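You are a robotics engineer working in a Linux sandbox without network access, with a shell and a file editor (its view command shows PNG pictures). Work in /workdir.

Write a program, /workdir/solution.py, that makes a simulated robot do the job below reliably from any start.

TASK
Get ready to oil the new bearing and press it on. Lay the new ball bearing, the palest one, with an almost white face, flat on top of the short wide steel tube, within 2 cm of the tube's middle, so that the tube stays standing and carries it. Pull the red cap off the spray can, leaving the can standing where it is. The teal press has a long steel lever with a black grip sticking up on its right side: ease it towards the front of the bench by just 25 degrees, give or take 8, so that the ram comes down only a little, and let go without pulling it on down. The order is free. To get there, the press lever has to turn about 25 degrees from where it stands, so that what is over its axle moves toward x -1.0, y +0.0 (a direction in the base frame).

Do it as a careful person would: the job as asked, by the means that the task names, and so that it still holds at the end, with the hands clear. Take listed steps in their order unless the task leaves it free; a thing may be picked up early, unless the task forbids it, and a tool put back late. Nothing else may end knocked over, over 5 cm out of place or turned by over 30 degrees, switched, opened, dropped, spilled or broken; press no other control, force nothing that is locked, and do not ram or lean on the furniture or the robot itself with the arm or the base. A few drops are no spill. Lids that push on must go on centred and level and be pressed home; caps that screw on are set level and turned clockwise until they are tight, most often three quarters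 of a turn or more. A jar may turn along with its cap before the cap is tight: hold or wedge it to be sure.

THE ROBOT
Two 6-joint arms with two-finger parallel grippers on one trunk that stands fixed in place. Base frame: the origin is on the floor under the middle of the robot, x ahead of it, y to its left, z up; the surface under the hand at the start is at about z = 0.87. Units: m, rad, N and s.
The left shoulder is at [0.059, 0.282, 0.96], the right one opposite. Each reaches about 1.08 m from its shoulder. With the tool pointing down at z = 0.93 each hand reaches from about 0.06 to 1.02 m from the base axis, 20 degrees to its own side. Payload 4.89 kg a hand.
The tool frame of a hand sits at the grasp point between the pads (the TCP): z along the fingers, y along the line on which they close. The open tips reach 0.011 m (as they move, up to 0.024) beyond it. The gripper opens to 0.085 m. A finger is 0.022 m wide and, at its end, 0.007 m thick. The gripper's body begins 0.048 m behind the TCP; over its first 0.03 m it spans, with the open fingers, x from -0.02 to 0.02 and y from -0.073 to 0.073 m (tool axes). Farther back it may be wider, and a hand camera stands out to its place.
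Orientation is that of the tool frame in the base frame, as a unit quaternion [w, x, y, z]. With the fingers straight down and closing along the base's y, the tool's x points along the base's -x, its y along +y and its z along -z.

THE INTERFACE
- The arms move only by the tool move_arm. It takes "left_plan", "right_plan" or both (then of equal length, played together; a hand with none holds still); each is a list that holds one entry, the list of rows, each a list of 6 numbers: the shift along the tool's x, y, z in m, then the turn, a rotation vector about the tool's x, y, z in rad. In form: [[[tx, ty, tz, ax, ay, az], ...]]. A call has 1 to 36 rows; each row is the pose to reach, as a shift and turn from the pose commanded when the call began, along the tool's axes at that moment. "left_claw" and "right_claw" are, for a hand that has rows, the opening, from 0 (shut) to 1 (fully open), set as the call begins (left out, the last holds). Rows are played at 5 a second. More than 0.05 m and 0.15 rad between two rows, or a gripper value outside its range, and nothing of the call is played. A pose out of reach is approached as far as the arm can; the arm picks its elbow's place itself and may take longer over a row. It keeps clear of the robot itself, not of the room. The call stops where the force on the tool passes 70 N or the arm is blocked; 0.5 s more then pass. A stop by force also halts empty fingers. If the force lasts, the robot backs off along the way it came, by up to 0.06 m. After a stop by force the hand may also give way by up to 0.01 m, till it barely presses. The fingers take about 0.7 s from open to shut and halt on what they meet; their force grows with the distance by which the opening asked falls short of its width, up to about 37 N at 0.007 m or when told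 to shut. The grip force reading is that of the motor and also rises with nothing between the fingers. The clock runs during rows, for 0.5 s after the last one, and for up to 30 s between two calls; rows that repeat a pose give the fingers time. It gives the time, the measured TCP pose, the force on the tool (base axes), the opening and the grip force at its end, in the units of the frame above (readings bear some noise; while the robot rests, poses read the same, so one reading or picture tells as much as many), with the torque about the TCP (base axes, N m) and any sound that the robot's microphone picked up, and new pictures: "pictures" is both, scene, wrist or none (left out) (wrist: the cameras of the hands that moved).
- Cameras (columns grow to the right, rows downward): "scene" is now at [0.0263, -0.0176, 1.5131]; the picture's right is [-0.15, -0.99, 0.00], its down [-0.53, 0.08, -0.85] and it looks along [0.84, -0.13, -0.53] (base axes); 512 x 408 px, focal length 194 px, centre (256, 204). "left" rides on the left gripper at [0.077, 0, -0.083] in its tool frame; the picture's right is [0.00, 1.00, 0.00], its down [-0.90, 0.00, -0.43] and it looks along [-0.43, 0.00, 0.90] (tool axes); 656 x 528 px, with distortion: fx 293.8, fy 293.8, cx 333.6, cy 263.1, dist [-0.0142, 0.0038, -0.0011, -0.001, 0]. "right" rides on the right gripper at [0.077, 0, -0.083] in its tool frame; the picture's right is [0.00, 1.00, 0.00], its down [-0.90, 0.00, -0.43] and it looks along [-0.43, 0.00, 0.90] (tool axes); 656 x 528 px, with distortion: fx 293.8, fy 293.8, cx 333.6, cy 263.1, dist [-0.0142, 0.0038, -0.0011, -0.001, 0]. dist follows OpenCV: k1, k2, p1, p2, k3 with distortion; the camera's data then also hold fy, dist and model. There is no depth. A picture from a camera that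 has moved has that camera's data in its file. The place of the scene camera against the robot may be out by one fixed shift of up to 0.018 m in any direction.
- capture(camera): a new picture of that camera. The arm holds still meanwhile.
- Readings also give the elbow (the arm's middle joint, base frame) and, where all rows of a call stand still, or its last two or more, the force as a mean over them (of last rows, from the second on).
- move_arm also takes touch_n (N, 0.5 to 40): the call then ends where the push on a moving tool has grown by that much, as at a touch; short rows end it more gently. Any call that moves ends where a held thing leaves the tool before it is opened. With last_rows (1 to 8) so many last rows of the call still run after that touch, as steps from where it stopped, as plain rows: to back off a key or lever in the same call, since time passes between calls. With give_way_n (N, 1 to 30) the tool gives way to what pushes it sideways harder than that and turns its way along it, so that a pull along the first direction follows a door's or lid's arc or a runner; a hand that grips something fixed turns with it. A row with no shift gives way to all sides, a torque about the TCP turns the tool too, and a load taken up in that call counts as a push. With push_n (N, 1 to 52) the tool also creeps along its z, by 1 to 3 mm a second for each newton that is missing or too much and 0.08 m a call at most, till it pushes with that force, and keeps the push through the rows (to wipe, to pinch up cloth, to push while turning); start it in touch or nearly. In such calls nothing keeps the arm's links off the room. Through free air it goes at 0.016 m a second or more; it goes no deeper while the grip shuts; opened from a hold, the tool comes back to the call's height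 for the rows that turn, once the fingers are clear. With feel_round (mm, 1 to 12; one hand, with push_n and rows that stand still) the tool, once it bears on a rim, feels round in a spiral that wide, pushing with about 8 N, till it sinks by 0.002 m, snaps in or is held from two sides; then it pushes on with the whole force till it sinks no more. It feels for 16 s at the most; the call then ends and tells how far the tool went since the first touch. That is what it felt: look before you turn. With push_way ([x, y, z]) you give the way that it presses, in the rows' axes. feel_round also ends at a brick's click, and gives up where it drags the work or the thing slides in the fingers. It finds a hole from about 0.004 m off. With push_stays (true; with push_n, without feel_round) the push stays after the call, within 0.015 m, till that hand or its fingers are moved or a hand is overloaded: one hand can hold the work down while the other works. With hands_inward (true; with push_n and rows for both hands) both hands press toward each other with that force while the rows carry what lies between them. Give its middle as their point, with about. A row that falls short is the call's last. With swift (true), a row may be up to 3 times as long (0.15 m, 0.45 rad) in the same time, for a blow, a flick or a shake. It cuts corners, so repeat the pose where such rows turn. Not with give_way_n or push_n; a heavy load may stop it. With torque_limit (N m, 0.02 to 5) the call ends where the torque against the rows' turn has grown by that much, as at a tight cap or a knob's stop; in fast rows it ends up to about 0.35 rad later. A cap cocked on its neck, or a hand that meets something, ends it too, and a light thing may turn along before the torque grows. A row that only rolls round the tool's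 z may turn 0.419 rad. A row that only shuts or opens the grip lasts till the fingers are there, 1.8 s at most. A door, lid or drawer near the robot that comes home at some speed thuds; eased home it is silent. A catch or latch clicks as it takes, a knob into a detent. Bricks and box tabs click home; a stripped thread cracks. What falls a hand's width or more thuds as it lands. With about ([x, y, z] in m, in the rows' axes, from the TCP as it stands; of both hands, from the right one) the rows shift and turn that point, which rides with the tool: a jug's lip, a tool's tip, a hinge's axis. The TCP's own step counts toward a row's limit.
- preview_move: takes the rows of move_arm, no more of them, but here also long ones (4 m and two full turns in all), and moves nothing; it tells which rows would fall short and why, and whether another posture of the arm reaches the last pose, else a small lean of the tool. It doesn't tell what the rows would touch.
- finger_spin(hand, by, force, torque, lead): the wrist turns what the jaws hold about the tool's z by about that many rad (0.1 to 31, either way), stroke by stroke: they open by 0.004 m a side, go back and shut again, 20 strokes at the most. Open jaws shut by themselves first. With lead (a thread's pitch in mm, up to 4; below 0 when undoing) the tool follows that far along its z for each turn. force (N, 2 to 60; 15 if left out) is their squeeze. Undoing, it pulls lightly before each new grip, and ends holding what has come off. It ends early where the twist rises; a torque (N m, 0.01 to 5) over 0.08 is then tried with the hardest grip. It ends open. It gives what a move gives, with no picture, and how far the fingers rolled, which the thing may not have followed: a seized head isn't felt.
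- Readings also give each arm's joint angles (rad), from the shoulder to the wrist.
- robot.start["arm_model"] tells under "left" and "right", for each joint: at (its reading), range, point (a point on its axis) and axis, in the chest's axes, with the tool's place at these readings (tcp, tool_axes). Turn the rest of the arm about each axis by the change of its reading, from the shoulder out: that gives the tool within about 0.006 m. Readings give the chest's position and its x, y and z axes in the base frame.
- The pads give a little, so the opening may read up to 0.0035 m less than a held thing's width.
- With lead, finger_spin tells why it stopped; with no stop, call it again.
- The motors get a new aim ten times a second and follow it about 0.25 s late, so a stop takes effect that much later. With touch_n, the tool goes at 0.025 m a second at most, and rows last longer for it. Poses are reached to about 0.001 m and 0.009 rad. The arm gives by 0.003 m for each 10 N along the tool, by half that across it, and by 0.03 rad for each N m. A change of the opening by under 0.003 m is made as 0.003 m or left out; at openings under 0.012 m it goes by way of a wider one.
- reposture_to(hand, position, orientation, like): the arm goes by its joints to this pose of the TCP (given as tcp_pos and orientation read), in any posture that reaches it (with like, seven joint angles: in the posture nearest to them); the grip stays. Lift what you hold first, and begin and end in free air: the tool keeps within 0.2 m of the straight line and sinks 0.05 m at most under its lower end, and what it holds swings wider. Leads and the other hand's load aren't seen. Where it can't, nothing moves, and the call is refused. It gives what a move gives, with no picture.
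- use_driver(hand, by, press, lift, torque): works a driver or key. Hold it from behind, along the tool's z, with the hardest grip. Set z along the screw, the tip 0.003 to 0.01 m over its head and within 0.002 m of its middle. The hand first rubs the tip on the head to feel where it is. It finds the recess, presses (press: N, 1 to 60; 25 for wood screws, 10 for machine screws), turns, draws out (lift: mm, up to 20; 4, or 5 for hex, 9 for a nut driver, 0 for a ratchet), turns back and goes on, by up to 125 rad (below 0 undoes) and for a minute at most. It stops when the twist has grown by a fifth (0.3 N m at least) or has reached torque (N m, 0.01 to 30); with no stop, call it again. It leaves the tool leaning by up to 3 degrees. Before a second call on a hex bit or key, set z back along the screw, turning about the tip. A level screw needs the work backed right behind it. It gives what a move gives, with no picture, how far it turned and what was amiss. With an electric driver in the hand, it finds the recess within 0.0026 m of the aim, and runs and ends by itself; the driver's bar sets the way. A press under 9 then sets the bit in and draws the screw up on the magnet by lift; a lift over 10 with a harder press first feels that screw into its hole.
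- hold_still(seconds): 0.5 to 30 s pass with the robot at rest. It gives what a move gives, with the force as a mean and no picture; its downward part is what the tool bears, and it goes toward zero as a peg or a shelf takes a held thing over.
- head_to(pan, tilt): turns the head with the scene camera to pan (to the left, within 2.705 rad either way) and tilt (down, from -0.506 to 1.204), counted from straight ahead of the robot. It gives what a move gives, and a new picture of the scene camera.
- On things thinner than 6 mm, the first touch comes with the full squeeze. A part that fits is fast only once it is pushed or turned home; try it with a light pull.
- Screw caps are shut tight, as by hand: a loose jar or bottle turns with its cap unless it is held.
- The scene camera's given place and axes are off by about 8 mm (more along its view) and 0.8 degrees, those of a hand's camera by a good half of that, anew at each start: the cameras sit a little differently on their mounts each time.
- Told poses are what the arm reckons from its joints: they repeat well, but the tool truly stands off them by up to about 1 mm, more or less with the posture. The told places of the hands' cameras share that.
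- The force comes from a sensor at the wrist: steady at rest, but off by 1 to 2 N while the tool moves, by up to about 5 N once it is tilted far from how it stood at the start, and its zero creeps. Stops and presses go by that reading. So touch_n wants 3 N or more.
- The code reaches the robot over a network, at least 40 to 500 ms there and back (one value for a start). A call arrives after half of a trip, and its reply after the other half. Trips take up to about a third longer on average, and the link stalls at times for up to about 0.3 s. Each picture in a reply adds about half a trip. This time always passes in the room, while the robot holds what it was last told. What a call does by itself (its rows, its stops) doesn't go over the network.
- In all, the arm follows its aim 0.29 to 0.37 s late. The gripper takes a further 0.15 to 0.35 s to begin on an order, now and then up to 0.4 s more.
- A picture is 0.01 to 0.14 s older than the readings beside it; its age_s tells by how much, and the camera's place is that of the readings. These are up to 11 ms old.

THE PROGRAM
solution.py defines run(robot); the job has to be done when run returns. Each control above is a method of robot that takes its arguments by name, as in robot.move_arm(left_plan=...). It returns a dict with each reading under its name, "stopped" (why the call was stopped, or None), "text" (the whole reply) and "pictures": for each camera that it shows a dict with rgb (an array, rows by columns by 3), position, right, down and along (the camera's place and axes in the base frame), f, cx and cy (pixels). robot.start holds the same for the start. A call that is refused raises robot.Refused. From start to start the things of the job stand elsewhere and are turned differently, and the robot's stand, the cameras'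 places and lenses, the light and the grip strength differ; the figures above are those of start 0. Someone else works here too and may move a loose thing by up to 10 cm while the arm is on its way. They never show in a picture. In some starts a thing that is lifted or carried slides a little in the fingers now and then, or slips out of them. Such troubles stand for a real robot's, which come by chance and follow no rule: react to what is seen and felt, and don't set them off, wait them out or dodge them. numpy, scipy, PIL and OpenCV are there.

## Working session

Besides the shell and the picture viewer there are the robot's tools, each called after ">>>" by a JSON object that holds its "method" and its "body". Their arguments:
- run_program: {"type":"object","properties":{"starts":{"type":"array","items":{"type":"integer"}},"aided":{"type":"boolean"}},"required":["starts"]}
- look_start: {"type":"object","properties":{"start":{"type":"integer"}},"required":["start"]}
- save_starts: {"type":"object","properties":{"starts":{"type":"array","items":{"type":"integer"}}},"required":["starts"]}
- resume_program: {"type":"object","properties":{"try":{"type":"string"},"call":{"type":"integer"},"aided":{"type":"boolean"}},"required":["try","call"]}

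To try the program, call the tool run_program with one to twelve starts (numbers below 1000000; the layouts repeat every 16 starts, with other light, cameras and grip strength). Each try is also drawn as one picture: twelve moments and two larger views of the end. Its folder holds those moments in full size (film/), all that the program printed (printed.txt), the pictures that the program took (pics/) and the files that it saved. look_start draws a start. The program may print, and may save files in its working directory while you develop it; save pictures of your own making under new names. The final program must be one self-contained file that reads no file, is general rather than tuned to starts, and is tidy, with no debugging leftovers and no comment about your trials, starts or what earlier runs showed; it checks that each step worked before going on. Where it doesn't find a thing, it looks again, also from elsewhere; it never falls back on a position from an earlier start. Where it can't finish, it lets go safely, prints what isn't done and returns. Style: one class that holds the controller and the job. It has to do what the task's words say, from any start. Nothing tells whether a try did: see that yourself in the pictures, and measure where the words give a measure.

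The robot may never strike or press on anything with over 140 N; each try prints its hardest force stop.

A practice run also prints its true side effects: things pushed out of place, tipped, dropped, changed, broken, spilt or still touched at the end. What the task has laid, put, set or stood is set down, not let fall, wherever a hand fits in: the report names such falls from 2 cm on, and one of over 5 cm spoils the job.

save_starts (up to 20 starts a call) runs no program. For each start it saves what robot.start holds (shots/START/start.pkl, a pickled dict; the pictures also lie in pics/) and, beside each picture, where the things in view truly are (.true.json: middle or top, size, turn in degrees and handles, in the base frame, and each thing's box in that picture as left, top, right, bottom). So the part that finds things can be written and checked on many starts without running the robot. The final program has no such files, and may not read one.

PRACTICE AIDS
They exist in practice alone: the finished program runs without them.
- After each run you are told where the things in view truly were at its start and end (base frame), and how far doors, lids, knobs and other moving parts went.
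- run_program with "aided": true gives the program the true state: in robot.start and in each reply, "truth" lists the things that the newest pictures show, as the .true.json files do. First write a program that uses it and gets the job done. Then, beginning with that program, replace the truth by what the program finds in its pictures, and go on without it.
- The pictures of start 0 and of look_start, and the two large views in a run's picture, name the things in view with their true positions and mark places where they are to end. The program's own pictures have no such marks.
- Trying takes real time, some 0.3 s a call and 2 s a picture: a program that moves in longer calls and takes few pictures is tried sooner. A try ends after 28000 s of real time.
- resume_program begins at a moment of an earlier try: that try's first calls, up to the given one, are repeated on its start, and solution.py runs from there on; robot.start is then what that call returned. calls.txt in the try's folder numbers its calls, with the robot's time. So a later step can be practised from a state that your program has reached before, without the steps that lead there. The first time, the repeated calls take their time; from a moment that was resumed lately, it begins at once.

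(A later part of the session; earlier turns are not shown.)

View /workdir/dev/sc0.png

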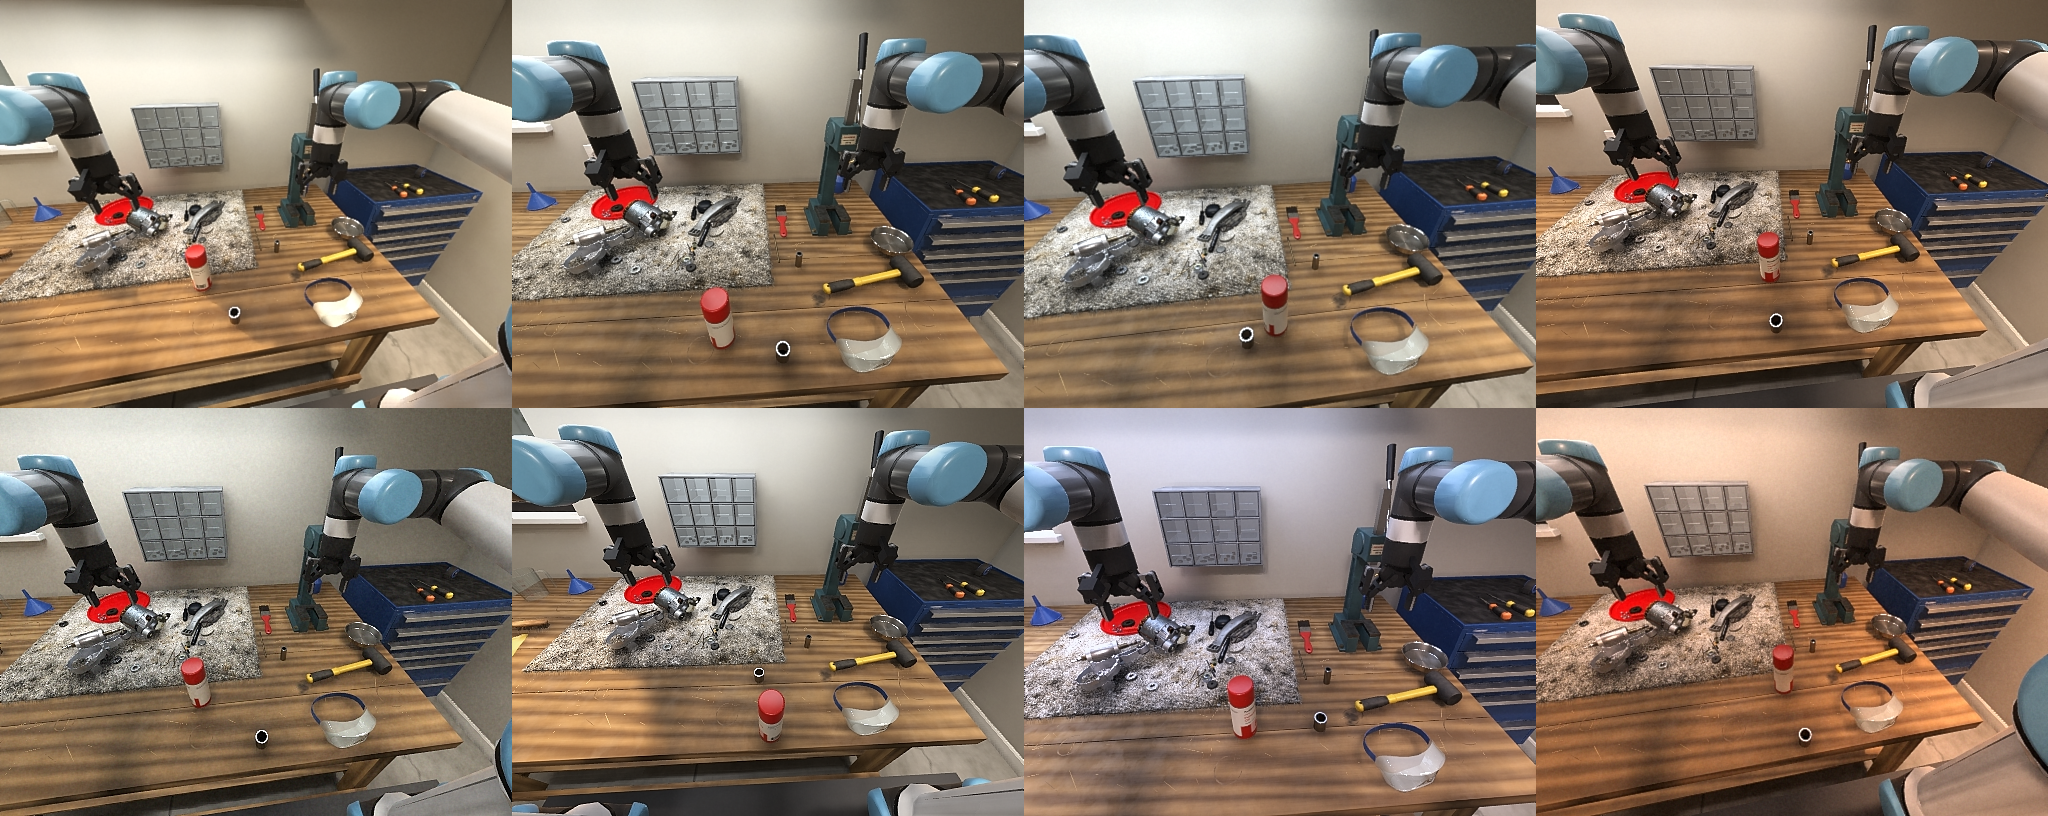

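View /workdir/dev/sc1.png

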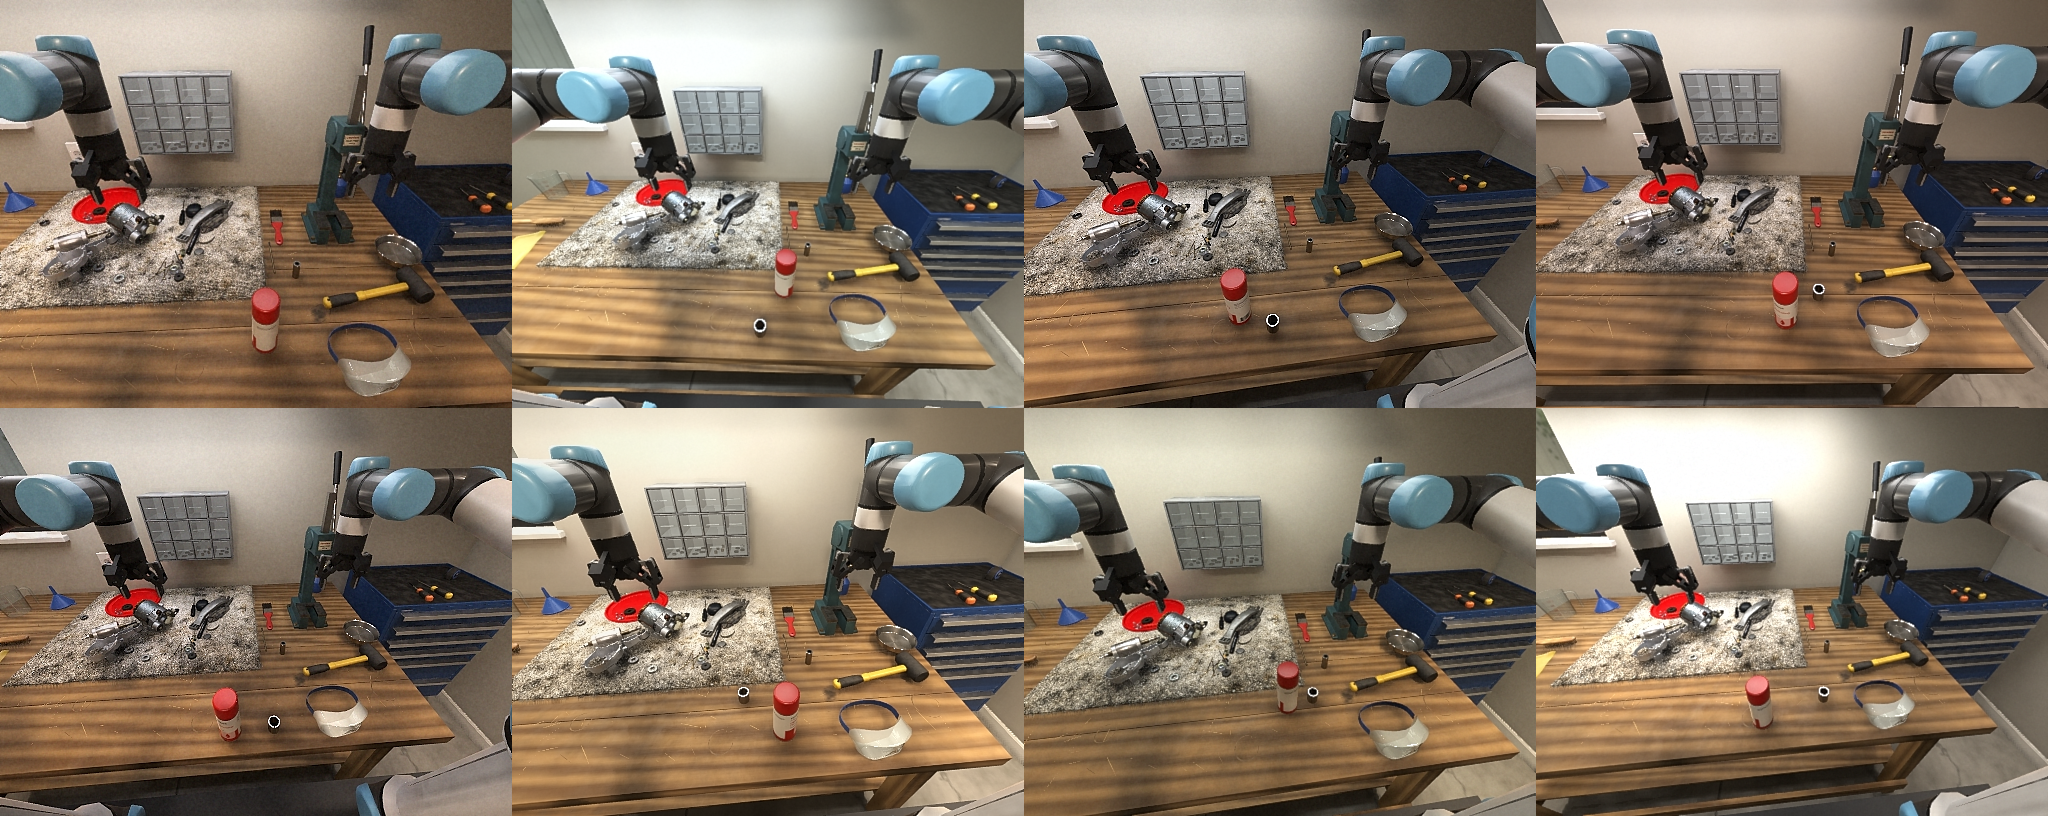

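```bash
cd /workdir; python3 - <<'E'
import cv2,numpy as np
ims=[cv2.imread(f'/workdir/shots/{i}/pics/000_left.png') for i in [0,1,6,14]]
cv2.imwrite(f'/workdir/dev/a.png',np.vstack([np.hstack(ims[:2]),np.hstack(ims[2:])]))
im=cv2.imread('/workdir/shots/1/pics/000_left.png')[150:400,250:600]
cv2.imwrite(f'/workdir/dev/b.png',cv2.resize(im,None,fx=4,fy=4,interpolation=cv2.INTER_CUBIC))
im=cv2.imread('/workdir/shots/8/pics/000_scene.png')[0:300,250:450]
cv2.imwrite(f'/workdir/dev/c.png',cv2.resize(im,None,fx=4,fy=4,interpolation=cv2.INTER_CUBIC))
E
```

```text
(no output)
```

View /workdir/dev/a.png

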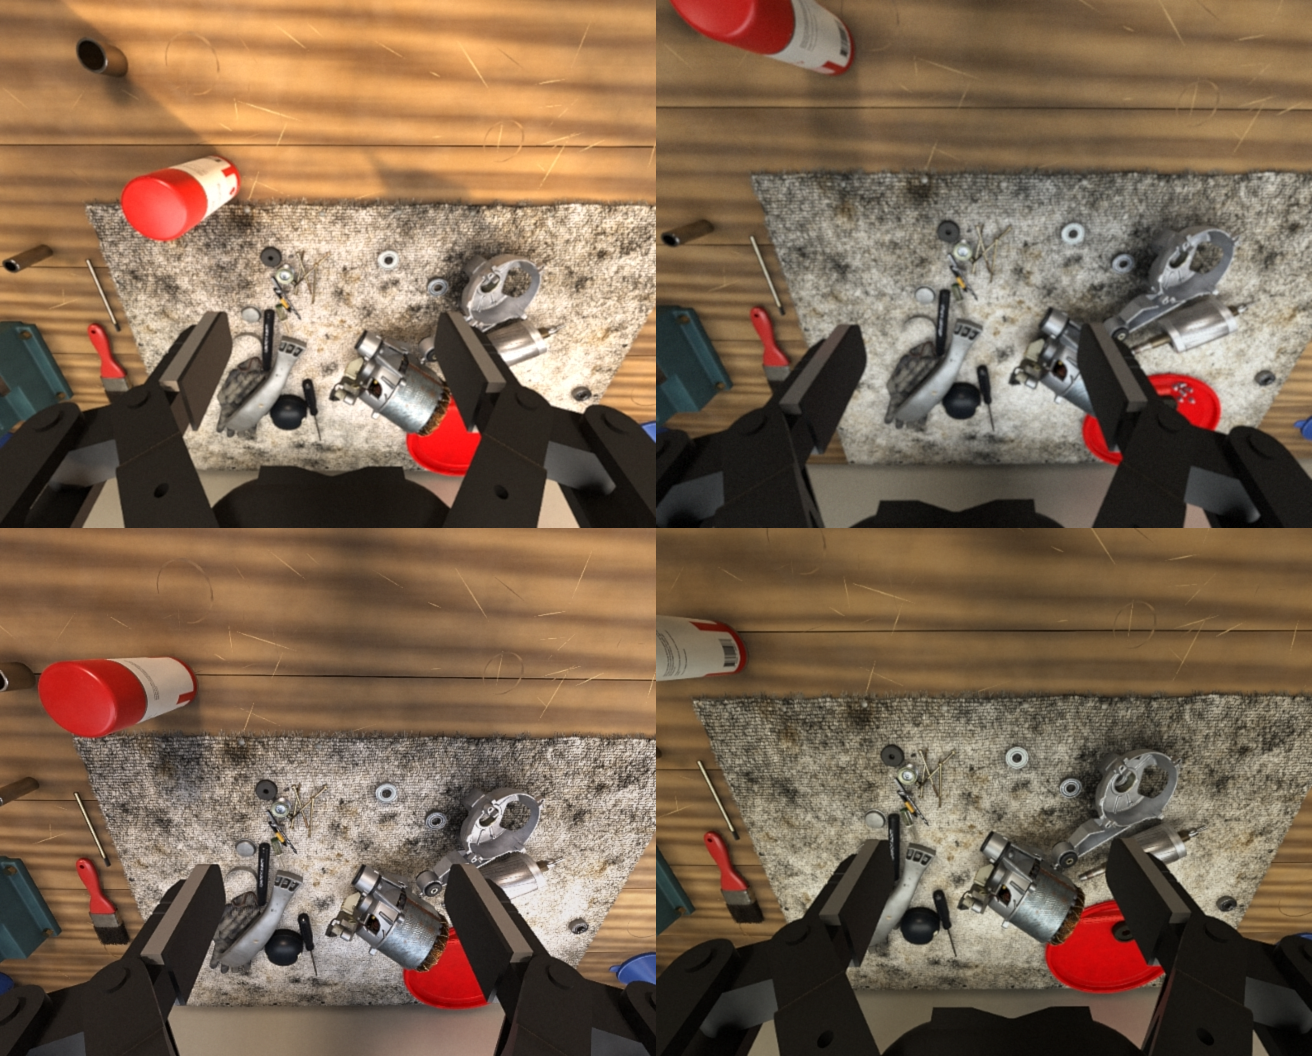

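View /workdir/dev/b.png

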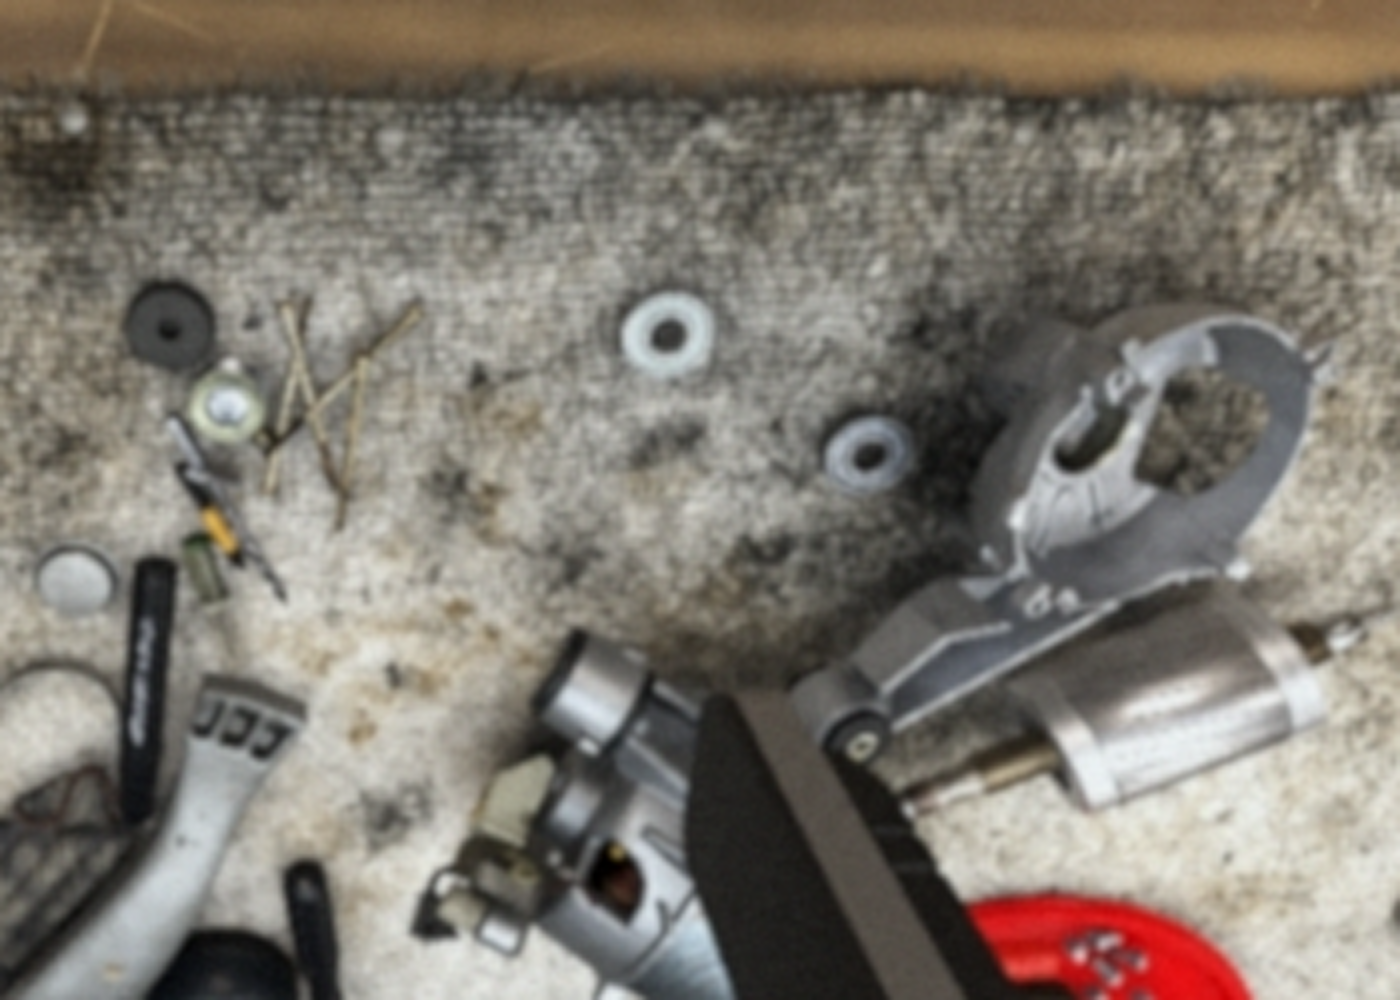

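View /workdir/dev/c.png

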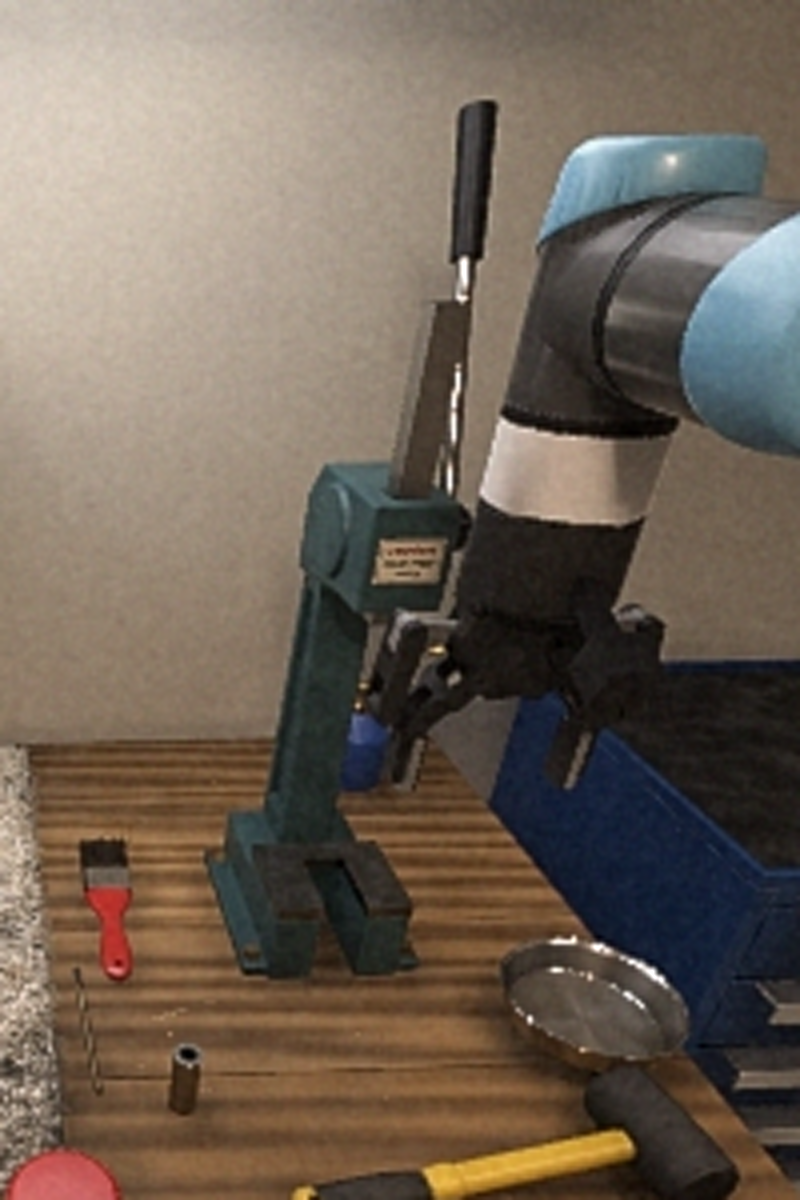

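```bash
cd /workdir; cat > dev/kin.py <<'E'
import pickle, numpy as np
from scipy.spatial.transform import Rotation as Rot
def quat(q): return Rot.from_quat([q[1],q[2],q[3],q[0]]).as_matrix()
def load(i): return pickle.load(open(f'/workdir/shots/{i}/start.pkl','rb'))
def fk(m,q,chest=np.array([0,0,.96])):
    R=np.eye(3);t=np.zeros(3);pts=[];axs=[]
    for j in range(7):
        p=np.array(m['point'][j]);a=np.array(m['axis'][j],float)
        pts.append(R@p+t+chest);axs.append(R@a)
        if a.any():
            Rj=Rot.from_rotvec(a/np.linalg.norm(a)*(q[j]-m['at'][j])).as_matrix()
            t=t+R@(p-Rj@p);R=R@Rj
    return R@np.array(m['tcp'])+t+chest,R@np.array(m['tool_axes']).T,np.array(pts),np.array(axs)
def ik(m,p,R,q0):
    q=np.array(q0,float);rg=np.array(m['range'])
    for _ in range(150):
        pp,RR,pts,axs=fk(m,q)
        e=np.r_[p-pp,.3*Rot.from_matrix(R@RR.T).as_rotvec()]
        if np.linalg.norm(e)<2e-4:return q
        J=np.vstack([np.cross(axs,pp-pts).T,.3*axs.T])
        d=J.T@np.linalg.solve(J@J.T+1e-4*np.eye(6),e)
        q=np.clip(q+d*min(1,.3/np.abs(d).max()),rg[:,0],rg[:,1])
    return None
def aim(z,xh):
    z=np.array(z,float);z/=np.linalg.norm(z);x=np.array(xh,float);x-=z*(x@z);x/=np.linalg.norm(x)
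    return np.c_[x,np.cross(z,x),z]
if __name__=='__main__':
    np.set_printoptions(precision=3,suppress=True,linewidth=150)
    for i in range(16):
        s=load(i);o=[]
        for h in('left','right'):
            R=quat(s[h+'_orientation']);p=s['pictures'][h]
            o+=[R.T@(p['position']-s[h+'_tcp_pos']),R.T@p['along'],p['cx'],p['cy']]
        print(i,*o)
    s=load(0);m=s['arm_model']['right']
    for P in([.962,-.428,1.505],[.912,-.478,1.505],[.82,-.428,1.52],[.7,-.428,1.5]):
      for pitch in(-20,0,20):
        for xh in([0,0,-1],[0,0,1],[0,.17,1],[0,-.17,1]):
            a=np.radians(pitch);R=aim([np.cos(a),0,np.sin(a)],xh)
            sols=set()
            for seed in([0,.3,0,.8,2.6,1.57,0],[0,.3,0,.8,2.6,1.57,2.8],[0,.3,0,.8,2.6,1.57,-2.8],[0,.3,0,.8,-.5,-1.57,0]):
                q=ik(m,np.array(P),R,seed)
                if q is not None: sols.add(tuple(q.round(2).tolist()))
            print(P,pitch,xh,sols)
E
python3 dev/kin.py
```

```text
0 [ 0.076  0.    -0.083] [-0.431 -0.002  0.902] 333.6 263.1 [ 0.077  0.001 -0.083] [-0.432 -0.001  0.902] 333.6 263.1
1 [ 0.076  0.001 -0.083] [-0.43   0.001  0.903] 333.6 263.1 [ 0.077  0.    -0.084] [-0.43   0.001  0.903] 333.6 263.1
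2 [ 0.076  0.001 -0.083] [-0.429 -0.002  0.903] 333.6 263.1 [ 0.077  0.001 -0.084] [-0.43  -0.001  0.903] 333.6 263.1
3 [ 0.077 -0.001 -0.083] [-0.43   0.001  0.903] 333.6 263.1 [ 0.077  0.    -0.083] [-0.43   0.001  0.903] 333.6 263.1
4 [ 0.076 -0.001 -0.084] [-0.43   0.     0.903] 333.6 263.1 [ 0.076  0.    -0.083] [-0.431  0.001  0.902] 333.6 263.1
5 [ 0.076  0.001 -0.084] [-0.43   0.     0.903] 333.6 263.1 [ 0.077  0.001 -0.084] [-0.431  0.001  0.902] 333.6 263.1
6 [ 0.077  0.001 -0.084] [-0.43  -0.001  0.903] 333.6 263.1 [ 0.077  0.001 -0.083] [-0.43  -0.002  0.903] 333.6 263.1
7 [ 0.079  0.001 -0.083] [-0.43  -0.002  0.903] 333.6 263.1 [ 0.077 -0.    -0.083] [-0.431 -0.     0.903] 333.6 263.1
8 [ 0.077  0.001 -0.083] [-0.43   0.001  0.903] 333.6 263.1 [ 0.077  0.    -0.084] [-0.43   0.001  0.903] 333.6 263.1
9 [ 0.076  0.    -0.083] [-0.43   0.001  0.903] 333.6 263.1 [ 0.077  0.001 -0.084] [-0.43   0.001  0.903] 333.6 263.1
10 [ 0.078 -0.001 -0.083] [-0.429 -0.     0.903] 333.6 263.1 [ 0.077 -0.    -0.083] [-0.429 -0.002  0.903] 333.6 263.1
11 [ 0.076  0.    -0.083] [-0.43  -0.001  0.903] 333.6 263.1 [ 0.077  0.    -0.083] [-0.43   0.001  0.903] 333.6 263.1
12 [ 0.077 -0.001 -0.083] [-0.429  0.001  0.903] 333.6 263.1 [ 0.077 -0.    -0.083] [-0.43   0.001  0.903] 333.6 263.1
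13 [ 0.077 -0.001 -0.083] [-0.431  0.     0.902] 333.6 263.1 [ 0.076 -0.    -0.083] [-0.431  0.     0.902] 333.6 263.1
14 [ 0.076 -0.001 -0.083] [-0.43   0.     0.903] 333.6 263.1 [ 0.076 -0.    -0.084] [-0.429  0.     0.903] 333.6 263.1
15 [ 0.078  0.001 -0.083] [-0.43   0.     0.903] 333.6 263.1 [ 0.078  0.    -0.083] [-0.43   0.001  0.903] 333.6 263.1
[0.962, -0.428, 1.505] -20 [0, 0, -1] set()
[0.962, -0.428, 1.505] -20 [0, 0, 1] set()
[0.962, -0.428, 1.505] -20 [0, 0.17, 1] set()
[0.962, -0.428, 1.505] -20 [0, -0.17, 1] set()
[0.962, -0.428, 1.505] 0 [0, 0, -1] {(-0.22, 0.7, 0.0, 0.57, 2.83, 1.35, 0.0)}
[0.962, -0.428, 1.505] 0 [0, 0, 1] set()
[0.962, -0.428, 1.505] 0 [0, 0.17, 1] {(-0.22, 0.7, 0.0, 0.57, 2.83, 1.35, 2.97)}
[0.962, -0.428, 1.505] 0 [0, -0.17, 1] {(-0.22, 0.7, 0.0, 0.57, 2.83, 1.35, -2.97)}
[0.962, -0.428, 1.505] 20 [0, 0, -1] {(-0.21, 0.83, 0.0, 0.54, 3.29, 1.37, 0.07)}
[0.962, -0.428, 1.505] 20 [0, 0, 1] set()
[0.962, -0.428, 1.505] 20 [0, 0.17, 1] {(-0.21, 0.83, 0.0, 0.54, 3.29, 1.37, 3.04)}
[0.962, -0.428, 1.505] 20 [0, -0.17, 1] {(-0.21, 0.83, 0.0, 0.54, 3.29, 1.37, -2.89)}
[0.912, -0.478, 1.505] -20 [0, 0, -1] {(-0.31, 0.56, 0.0, 0.55, 2.32, 1.28, -0.11)}
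[0.912, -0.478, 1.505] -20 [0, 0, 1] {(-0.31, 0.56, 0.0, 0.55, 2.32, 1.28, 3.03)}
[0.912, -0.478, 1.505] -20 [0, 0.17, 1] {(-0.31, 0.56, 0.0, 0.55, 2.32, 1.28, 2.85)}
[0.912, -0.478, 1.505] -20 [0, -0.17, 1] set()
[0.912, -0.478, 1.505] 0 [0, 0, -1] {(-0.32, 0.53, 0.0, 0.84, 2.94, 1.26, 0.0), (-0.32, 0.53, 0.0, 0.85, 2.94, 1.26, 0.0)}
[0.912, -0.478, 1.505] 0 [0, 0, 1] set()
[0.912, -0.478, 1.505] 0 [0, 0.17, 1] {(-0.32, 0.53, 0.0, 0.85, 2.94, 1.26, 2.97)}
[0.912, -0.478, 1.505] 0 [0, -0.17, 1] {(-0.32, 0.53, 0.0, 0.85, 2.94, 1.26, -2.97)}
[0.912, -0.478, 1.505] 20 [0, 0, -1] {(-0.31, 0.65, 0.0, 0.84, 3.43, 1.28, 0.11)}
[0.912, -0.478, 1.505] 20 [0, 0, 1] {(-0.31, 0.61, 0.0, 0.4, -0.2, -1.28, 0.11), (-0.31, 0.65, 0.0, 0.84, 3.43, 1.28, -3.03)}
[0.912, -0.478, 1.505] 20 [0, 0.17, 1] {(-0.31, 0.61, 0.0, 0.4, -0.2, -1.28, -0.07)}
[0.912, -0.478, 1.505] 20 [0, -0.17, 1] {(-0.31, 0.61, 0.0, 0.4, -0.2, -1.28, 0.29), (-0.31, 0.65, 0.0, 0.84, 3.43, 1.28, -2.85)}
[0.82, -0.428, 1.52] -20 [0, 0, -1] {(-0.27, 0.27, 0.0, 0.93, 2.42, 1.32, -0.09)}
[0.82, -0.428, 1.52] -20 [0, 0, 1] {(-0.27, 0.27, 0.0, 0.94, 2.42, 1.32, 3.05)}
[0.82, -0.428, 1.52] -20 [0, 0.17, 1] {(-0.27, 0.27, 0.0, 0.94, 2.42, 1.32, 2.87)}
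[0.82, -0.428, 1.52] -20 [0, -0.17, 1] set()
[0.82, -0.428, 1.52] 0 [0, 0, -1] {(-0.28, 0.27, 0.0, 1.18, 3.01, 1.29, 0.0)}
[0.82, -0.428, 1.52] 0 [0, 0, 1] set()
[0.82, -0.428, 1.52] 0 [0, 0.17, 1] {(-0.28, 0.27, 0.0, 1.18, 3.01, 1.29, 2.97)}
[0.82, -0.428, 1.52] 0 [0, -0.17, 1] {(-0.28, 0.27, 0.0, 1.18, 3.01, 1.29, -2.97)}
[0.82, -0.428, 1.52] 20 [0, 0, -1] {(-0.27, 0.38, 0.0, 1.21, 3.53, 1.32, 0.09)}
[0.82, -0.428, 1.52] 20 [0, 0, 1] {(-0.27, 0.38, 0.0, 1.21, 3.53, 1.32, -3.05), (-0.27, 0.3, 0.0, 0.84, -0.07, -1.32, 0.09)}
[0.82, -0.428, 1.52] 20 [0, 0.17, 1] {(-0.27, 0.3, 0.0, 0.84, -0.07, -1.32, -0.08)}
[0.82, -0.428, 1.52] 20 [0, -0.17, 1] {(-0.27, 0.3, 0.0, 0.84, -0.07, -1.32, 0.27), (-0.27, 0.38, 0.0, 1.21, 3.53, 1.32, -2.87)}
[0.7, -0.428, 1.5] -20 [0, 0, -1] {(-0.35, -0.06, 0.0, 1.35, 2.5, 1.24, -0.12)}
[0.7, -0.428, 1.5] -20 [0, 0, 1] {(-0.35, -0.06, 0.0, 1.35, 2.5, 1.24, 3.02)}
[0.7, -0.428, 1.5] -20 [0, 0.17, 1] {(-0.35, -0.06, 0.0, 1.35, 2.5, 1.24, 2.84)}
[0.7, -0.428, 1.5] -20 [0, -0.17, 1] set()
[0.7, -0.428, 1.5] 0 [0, 0, -1] {(-0.36, -0.04, 0.0, 1.57, 3.1, 1.21, 0.0)}
[0.7, -0.428, 1.5] 0 [0, 0, 1] {(-0.36, 0.12, 0.0, 0.87, -0.59, -1.21, 0.0)}
[0.7, -0.428, 1.5] 0 [0, 0.17, 1] {(-0.36, 0.12, 0.0, 0.87, -0.59, -1.21, -0.17), (-0.36, -0.04, 0.0, 1.57, 3.1, 1.21, 2.97)}
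[0.7, -0.428, 1.5] 0 [0, -0.17, 1] {(-0.36, 0.12, 0.0, 0.87, -0.59, -1.21, 0.17), (-0.36, -0.04, 0.0, 1.57, 3.1, 1.21, -2.97)}
[0.7, -0.428, 1.5] 20 [0, 0, -1] {(-0.35, 0.09, 0.0, 1.63, 3.66, 1.24, 0.12)}
[0.7, -0.428, 1.5] 20 [0, 0, 1] {(-0.35, -0.04, 0.0, 1.28, 0.04, -1.24, 0.12), (-0.35, 0.09, 0.0, 1.63, 3.66, 1.24, -3.02)}
[0.7, -0.428, 1.5] 20 [0, 0.17, 1] {(-0.35, -0.04, 0.0, 1.28, 0.04, -1.24, -0.05)}
[0.7, -0.428, 1.5] 20 [0, -0.17, 1] {(-0.35, -0.04, 0.0, 1.28, 0.04, -1.24, 0.3), (-0.35, 0.09, 0.0, 1.63, 3.66, 1.24, -2.84)}
```

```bash
cd /workdir; cat > dev/base.py <<'E'
import pickle
import numpy as np
import cv2
from scipy.spatial.transform import Rotation as Rot
np.set_printoptions(precision=4,suppress=True,linewidth=150)
def aim(z,xh):
    z=np.array(z,float);z/=np.linalg.norm(z);x=np.array(xh,float);x-=z*(x@z);x/=np.linalg.norm(x)
    return np.c_[x,np.cross(z,x),z]
def down(yaw=0,tilt=0):
    return Rot.from_euler('z',yaw,degrees=True).as_matrix()@Rot.from_euler('y',-tilt,degrees=True).as_matrix()@np.diag([-1.,1,-1])
class B:
    def __init__(s,robot):
        s.r=robot;s.last=robot.start;s.log=[];s.model=robot.start.get('arm_model');s.truth={}
        s.note(robot.start)
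    def note(s,r):
        if 'left_tcp_pos' in r: s.last=r
        tr=r.get('truth') or []
        if isinstance(tr,dict): tr=tr.get('things',[])
        for t in tr: s.truth[t['name']]=t
        return r
    def pose(s,h):
        q=s.last[h+'_orientation']
        return np.array(s.last[h+'_tcp_pos']),Rot.from_quat([q[1],q[2],q[3],q[0]]).as_matrix()
    def fk(s,h,q):
        m=s.model[h];chest=np.array(s.last['chest position'])
        R=np.eye(3);t=np.zeros(3);pts=[];axs=[]
        for j in range(7):
            p=np.array(m['point'][j]);a=np.array(m['axis'][j],float)
            pts.append(R@p+t+chest);axs.append(R@a)
            if a.any():
                Rj=Rot.from_rotvec(a/np.linalg.norm(a)*(q[j]-m['at'][j])).as_matrix()
                t=t+R@(p-Rj@p);R=R@Rj
        return R@np.array(m['tcp'])+t+chest,R@np.array(m['tool_axes']).T,np.array(pts),np.array(axs)
    def ik(s,h,p,R,q0):
        q=np.array(q0,float);rg=np.array(s.model[h]['range'])
        for _ in range(150):
            pp,RR,pts,axs=s.fk(h,q)
            e=np.r_[p-pp,.3*Rot.from_matrix(R@RR.T).as_rotvec()]
            if np.linalg.norm(e)<2e-4:return q
            J=np.vstack([np.cross(axs,pp-pts).T,.3*axs.T])
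            d=J.T@np.linalg.solve(J@J.T+1e-4*np.eye(6),e)
            q=np.clip(q+d*min(1,.3/np.abs(d).max()),rg[:,0],rg[:,1])
    def line(s,h,p,R=None,step=.04,turn=.13):
        p0,R0=s.pose(h);R=R0 if R is None else R;p=np.array(p,float)
        rv=Rot.from_matrix(R0.T@R).as_rotvec()
        n=max(1,int(np.ceil(max(np.linalg.norm(p-p0)/step,np.linalg.norm(rv)/turn))))
        return [(p0+(p-p0)*k/n,R0@Rot.from_rotvec(rv*k/n).as_matrix()) for k in range(1,n+1)]
    def jline(s,h,q1):
        q0=np.array(s.last[h+'_joint angles']);n=2
        while True:
            P=[s.fk(h,q0+(q1-q0)*k/n)[:2] for k in range(n+1)]
            if all(np.linalg.norm(a[0]-b[0])<.04 and Rot.from_matrix(a[1].T@b[1]).magnitude()<.13 for a,b in zip(P,P[1:])): return P[1:]
            n+=1
    def follow(s,paths,**kw):
        n=max(map(len,paths.values()))
        for a in range(0,n,36):
            args=dict(kw)
            for h,P in paths.items():
                p0,R0=s.pose(h)
                args[h+'_plan']=[[ [*map(float,R0.T@(p-p0)),*map(float,Rot.from_matrix(R0.T@R).as_rotvec())] for p,R in [P[min(k,len(P)-1)] for k in range(a,min(n,a+36))]]]
            r=s.note(s.r.move_arm(**args))
            for h,P in paths.items():
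                p,R=s.pose(h)
                print(f"t{r['time']:.1f}",h,p,'err',np.linalg.norm(p-P[-1][0]).round(4),Rot.from_matrix(R.T@P[-1][1]).magnitude().round(3),'F',r[h+'_ft_force'],'M',r[h+'_moment'],'gap',r[h+'_finger_gap'],r[h+'_grip_force'],'q',r[h+'_joint angles'],r['stopped'])
            if r['stopped']: print(r['text']);break
        return r
    def go(s,h,p,R=None,step=.04,claw=None,**kw):
        if claw is not None: kw[h+'_claw']=claw
        return s.follow({h:s.line(h,p,R,step)},**kw)
    def claw(s,h,c,n=1):
        r=s.note(s.r.move_arm(**{h+'_plan':[[[0]*6]*n],h+'_claw':c}))
        print(f"t{r['time']:.1f}",'claw',h,s.pose(h)[0],r[h+'_finger_gap'],r[h+'_grip_force'],'F',r['left_ft_force'],r['right_ft_force'],r['stopped'])
        return r
    def snap(s,c,tag=''):
        r=s.r.capture(camera=c);s.note(r)
        pic=dict(r['pictures'][c]);pic['cam']=c;pic['tag']=tag;pic['truth']=r.get('truth')
        if c!='scene':pic['tool']=s.pose(c)
        s.log.append(pic);return pic
    def save(s):
        pickle.dump(s.log,open('log.pkl','wb'))
E
cat > dev/e1.py <<'E'
def run(robot):
    b=B(robot)
    print(type(robot.start['truth']))
    T=b.truth
    r=robot.capture(camera='left');print(r.keys());print(r['text'])
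    bp=np.array(T['new bearing']['centre'])
    # calibration views
    for (pl,yl),(pr,yr) in [(([.48,.3,1.17],0),([.42,-.12,1.2],0)),(([.5,.35,1.12],60),([.42,-.2,1.15],70)),(([.5,.3,1.12],-60),([.45,-.2,1.15],-50))]:
        b.follow({'left':b.line('left',pl,down(yl)),'right':b.line('right',pr,down(yr))})
        b.snap('left','cal');b.snap('right','cal')
    b.follow({'left':b.line('left',[bp[0],bp[1],1.0],down(0)),'right':b.line('right',[.5,-.3,1.25],down(0))})
    b.snap('left','hover')
    b.follow({'left':b.line('left',[bp[0],bp[1],.94],down(0)),'right':b.line('right',[.6,-.4,1.4],down(0,65))})
    b.snap('left','hover');b.snap('right','lever');b.snap('scene')
    b.go('right',[.62,-.55,1.4],down(20,65));b.snap('right','lever');b.snap('scene')
    hp=np.array(T['press lever']['handles'][0])
    b.go('right',hp-[.15,0,0],down(0,90));b.snap('right','lever')
    b.go('right',hp-[.06,0,0],down(0,90));b.snap('right','lever')
    b.go('right',hp,down(0,90),touch_n=8,claw=.6);b.snap('right','lever');b.snap('scene')
    b.claw('right',0)
    pv=np.array(T['press lever']['pivot'])
    p0,R0=b.pose('right')
    for a in range(5,26,5):
        Q=Rot.from_euler('y',-a,degrees=True).as_matrix()
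        b.go('right',pv+Q@(p0-pv),R0,step=.006)
    b.snap('right','pulled');print(b.truth['press lever'])
    b.claw('right',.8);b.snap('right','released');print(b.truth['press lever'])
    b.go('right',b.pose('right')[0]-[.12,0,0]);b.snap('right','released');print(b.truth['press lever'])
    b.go('right',[.62,-.55,1.4],down(20,65));b.snap('right','lever');b.snap('scene');print(b.truth['press lever'])
    b.save()
E
cat dev/base.py dev/e1.py > solution.py
```

```text
(no output)
```

>>> {"method": "run_program", "body": {"starts": [0], "aided": true}}

```text
start 0: the program crashed; ended at 2 s after 2 calls; force stops 0; side effects: none; picture: runs/002_start0/film.png
truly, at the start (base frame, m): new bearing middle [0.637, 0.37, 0.882], turned -120.0 degrees; wide drift tube middle [0.367, 0.001, 0.89], turned 18.0 degrees; penetrating oil can middle [0.512, 0.111, 0.951], turned 146.0 degrees; press lever middle [0.925, -0.428, 1.402], turned to 0.0 degrees (shut 0.0, open 190.0); lid middle [0.512, 0.111, 1.023], turned 146.0 degrees; press ram middle [0.83, -0.37, 1.325], slid to 0.0 (shut 0.0, open 0.112); narrow drift tube middle [0.63, -0.2, 0.9], turned -90.0 degrees; safety goggles middle [0.371, -0.324, 0.907], turned -78.0 degrees; long bolt middle [0.658, 0.244, 0.884], turned 131.0 degrees; grub screw middle [0.635, 0.211, 0.879], turned 131.0 degrees; inner ring middle [0.637, 0.37, 0.882], turned to 0.0 degrees (shut 0.0, open 360.0); pulley screw middle [0.664, 0.201, 0.885], turned -90.0 degrees; long bolt middle [0.665, 0.233, 0.882], turned 13.0 degrees; rubber foot middle [0.635, 0.179, 0.882], turned -90.0 degrees; belt pulley middle [0.664, 0.201, 0.884], turned -90.0 degrees; long bolt middle [0.685, 0.249, 0.884], turned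 -3.0 degrees
truly, at the end (base frame, m): new bearing middle [0.637, 0.37, 0.882], turned -120.0 degrees; wide drift tube middle [0.367, 0.001, 0.89], turned 18.0 degrees; penetrating oil can middle [0.512, 0.111, 0.951], turned 146.0 degrees; press lever middle [0.925, -0.428, 1.402], turned to 0.0 degrees (shut 0.0, open 190.0); lid middle [0.512, 0.111, 1.023], turned 146.0 degrees; inner ring middle [0.637, 0.37, 0.882], turned to 0.0 degrees (shut 0.0, open 360.0); long bolt middle [0.658, 0.244, 0.884], turned 131.0 degrees; long bolt middle [0.665, 0.233, 0.882], turned 13.0 degrees; rubber foot middle [0.635, 0.179, 0.882], turned -90.0 degrees; pulley screw middle [0.664, 0.201, 0.885], turned -90.0 degrees; long bolt middle [0.685, 0.249, 0.884], turned -3.0 degrees; belt pulley middle [0.664, 0.201, 0.884], turned -90.0 degrees; long bolt middle [0.666, 0.224, 0.88], turned 147.0 degrees; safety goggles middle [0.371, -0.324, 0.907], turned -78.0 degrees; short driver bit middle [0.697, 0.192, 0.886], turned 61.0 degrees; narrow drift tube middle [0.63, -0.2, 0.9], turned -90.0 degrees
truly, parts that move: press lever turns from 0 (shut) to 190 (open) degrees: 0 at the start, 0 to 0 on the way, 0 at the end; press ram slides from 0 (shut) to 112 (open) mm: 0 at the start, 0 to 0 on the way, 0 at the end; inner ring turns from 0 (shut) to 360 (open) degrees: 0 at the start, 0 to 0 on the way, 0 at the end
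<class 'list'>
dict_keys(['stopped', 'text', 'taken', 'truth', 'pictures'])
taken
Traceback (most recent call last):
  File "solution.py", line 89, in run
    b.follow({'left':b.line('left',pl,down(yl)),'right':b.line('right',pr,down(yr))})
    ~~~~~~~~^^^^^^^^^^^^^^^^^^^^^^^^^^^^^^^^^^^^^^^^^^^^^^^^^^^^^^^^^^^^^^^^^^^^^^^^^
  File "solution.py", line 64, in follow
    print(f"t{r['time']:.1f}",h,p,'err',np.linalg.norm(p-P[-1][0]).round(4),Rot.from_matrix(R.T@P[-1][1]).magnitude().round(3),'F',r[h+'_ft_force'],'M',r[h+'_moment'],'gap',r[h+'_finger_gap'],r[h+'_grip_force'],'q',r[h+'_joint angles'],r['stopped'])
                                                                            ^^^^^^^^^^^^^^^^^^^^^^^^^^^^^^^^^^^^^^^^^^^^^^^
AttributeError: 'float' object has no attribute 'round'
```

```bash
cd /workdir; sed -i 's/Rot.from_matrix(R.T@P\[-1\]\[1\]).magnitude().round(3)/round(Rot.from_matrix(R.T@P[-1][1]).magnitude(),3)/' dev/base.py; cat dev/base.py dev/e1.py > solution.py
```

```text
(no output)
```

>>> {"method": "run_program", "body": {"starts": [0], "aided": true}}

```text
start 0: the program ran to its end; ended at 44 s after 40 calls; force stops 0; side effects: none; picture: runs/003_start0/film.png
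truly, at the start (base frame, m): new bearing middle [0.637, 0.37, 0.882], turned -120.0 degrees; wide drift tube middle [0.367, 0.001, 0.89], turned 18.0 degrees; penetrating oil can middle [0.512, 0.111, 0.951], turned 146.0 degrees; press lever middle [0.925, -0.428, 1.402], turned to 0.0 degrees (shut 0.0, open 190.0); lid middle [0.512, 0.111, 1.023], turned 146.0 degrees; press ram middle [0.83, -0.37, 1.325], slid to 0.0 (shut 0.0, open 0.112); narrow drift tube middle [0.63, -0.2, 0.9], turned -90.0 degrees; safety goggles middle [0.371, -0.324, 0.907], turned -78.0 degrees; long bolt middle [0.658, 0.244, 0.884], turned 131.0 degrees; grub screw middle [0.635, 0.211, 0.879], turned 131.0 degrees; inner ring middle [0.637, 0.37, 0.882], turned to 0.0 degrees (shut 0.0, open 360.0); pulley screw middle [0.664, 0.201, 0.885], turned -90.0 degrees; long bolt middle [0.665, 0.233, 0.882], turned 13.0 degrees; rubber foot middle [0.635, 0.179, 0.882], turned -90.0 degrees; belt pulley middle [0.664, 0.201, 0.884], turned -90.0 degrees; long bolt middle [0.685, 0.249, 0.884], turned -3.0 degrees
truly, at the end (base frame, m): new bearing middle [0.637, 0.37, 0.882], turned -120.0 degrees; wide drift tube middle [0.367, 0.001, 0.89], turned 18.0 degrees; penetrating oil can middle [0.512, 0.111, 0.951], turned 146.0 degrees; press lever middle [0.865, -0.428, 1.41], turned to 24.5 degrees (shut 0.0, open 190.0); inner ring middle [0.637, 0.37, 0.882], turned to 0.0 degrees (shut 0.0, open 360.0); old bearing middle [0.688, 0.457, 0.882], turned -70.0 degrees; long bolt middle [0.658, 0.244, 0.884], turned 131.0 degrees; long bolt middle [0.685, 0.249, 0.884], turned -3.0 degrees; long bolt middle [0.665, 0.233, 0.882], turned 13.0 degrees; motor end shield middle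 [0.701, 0.502, 0.916], turned -49.0 degrees; long bolt middle [0.666, 0.224, 0.88], turned 147.0 degrees; grub screw middle [0.635, 0.211, 0.879], turned 131.0 degrees; short screw middle [0.681, 0.214, 0.881], turned 75.0 degrees; pulley screw middle [0.664, 0.201, 0.885], turned -90.0 degrees; belt pulley middle [0.664, 0.201, 0.884], turned -90.0 degrees; short driver bit middle [0.697, 0.192, 0.886], turned 61.0 degrees
truly, parts that move: press lever turns from 0 (shut) to 190 (open) degrees: 0 at the start, 0 to 24.5 on the way, 24.5 at the end; press ram slides from 0 (shut) to 112 (open) mm: 0 at the start, 0 to 0 on the way, 0 at the end; inner ring turns from 0 (shut) to 360 (open) degrees: 0 at the start, 0 to 0 on the way, 0 at the end; inner ring turns from 0 (shut) to 360 (open) degrees: 0 at the start, 0 to 0 on the way, 0 at the end; inner ring turns from 0 (shut) to 360 (open) degrees: 0 at the start, 0 to 0 on the way, 0 at the end
F [-2.7, -0.8, -0.8] M [-0.14, -0.27, 0.08] gap 0.0852 0.1 q [-0.236, 0.489, 0.0, 0.902, 2.962, 1.339, 0.002] None
t26.3 right [ 0.9619 -0.4283  1.5045] err 0.0006 0.004 F [-2.8, -0.5, -1.0] M [-0.17, -0.28, 0.02] gap 0.0513 0.1 q [-0.218, 0.696, 0.0, 0.565, 2.833, 1.349, 0.002] None
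t29.0 claw right [ 0.9619 -0.4284  1.5045] 0.0261 36.8 F [0.2, 0.0, 0.1] [-2.5, -1.0, -0.8] None
t30.6 right [ 0.9436 -0.4285  1.5104] err 0.0027 0.008 F [5.8, -1.4, 1.4] M [-0.12, -0.56, 0.15] gap 0.0261 36.7 q [-0.225, 0.63, 0.0, 0.668, 2.878, 1.342, 0.003] None
t32.5 right [ 0.9202 -0.4284  1.5156] err 0.0007 0.002 F [4.3, -0.4, -0.2] M [-0.08, -0.48, 0.12] gap 0.0261 36.6 q [-0.232, 0.552, 0.0, 0.778, 2.899, 1.337, -0.002] None
t34.1 right [ 0.8977 -0.4285  1.5188] err 0.0002 0.004 F [4.7, -0.9, -0.7] M [-0.16, -0.53, 0.09] gap 0.0261 36.5 q [-0.241, 0.482, 0.0, 0.876, 2.929, 1.33, 0.0] None
t35.7 right [ 0.8757 -0.4284  1.52  ] err 0.0004 0.004 F [4.0, -0.2, -0.5] M [-0.14, -0.52, 0.05] gap 0.0261 36.8 q [-0.253, 0.417, 0.0, 0.97, 2.962, 1.309, 0.002] None
t37.3 right [ 0.8535 -0.4284  1.5195] err 0.0009 0.005 F [3.8, -0.2, -0.2] M [-0.22, -0.61, 0.07] gap 0.0261 36.4 q [-0.265, 0.354, 0.0, 1.059, 2.981, 1.299, 0.0] None
{'name': 'press lever', 'centre': [0.865, -0.428, 1.41], 'handles': [[0.856, -0.428, 1.519]], 'moves': 'turns', 'axis': [0.0, -1.0, 0.0], 'pivot': [0.876, -0.428, 1.268], 'now': 24.5, 'shut_open': [0.0, 190.0]}
t39.6 claw right [ 0.8533 -0.4285  1.5194] 0.0675 0.0 F [0.1, -0.1, 0.2] [-2.0, -1.1, -0.9] None
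{'name': 'press lever', 'centre': [0.865, -0.428, 1.41], 'handles': [[0.856, -0.428, 1.519]], 'moves': 'turns', 'axis': [0.0, -1.0, 0.0], 'pivot': [0.876, -0.428, 1.268], 'now': 24.5, 'shut_open': [0.0, 190.0]}
t41.2 right [ 0.7314 -0.4282  1.5207] err 0.0023 0.009 F [-2.0, -0.8, -1.2] M [-0.14, -0.28, 0.07] gap 0.0675 0.0 q [-0.34, 0.04, 0.0, 1.433, 3.033, 1.222, -0.002] None
{'name': 'press lever', 'centre': [0.865, -0.428, 1.41], 'handles': [[0.856, -0.428, 1.519]], 'moves': 'turns', 'axis': [0.0, -1.0, 0.0], 'pivot': [0.876, -0.428, 1.268], 'now': 24.5, 'shut_open': [0.0, 190.0]}
t43.6 right [ 0.6183 -0.5493  1.4009] err 0.002 0.007 F [-1.2, -1.1, -0.9] M [0.0, -0.24, 0.11] gap 0.0675 0.0 q [-0.86, -0.195, 0.0, 1.6, 2.066, 0.56, -0.831] None
{'name': 'press lever', 'centre': [0.865, -0.428, 1.41], 'handles': [[0.856, -0.428, 1.519]], 'moves': 'turns', 'axis': [0.0, -1.0, 0.0], 'pivot': [0.876, -0.428, 1.268], 'now': 24.5, 'shut_open': [0.0, 190.0]}
```

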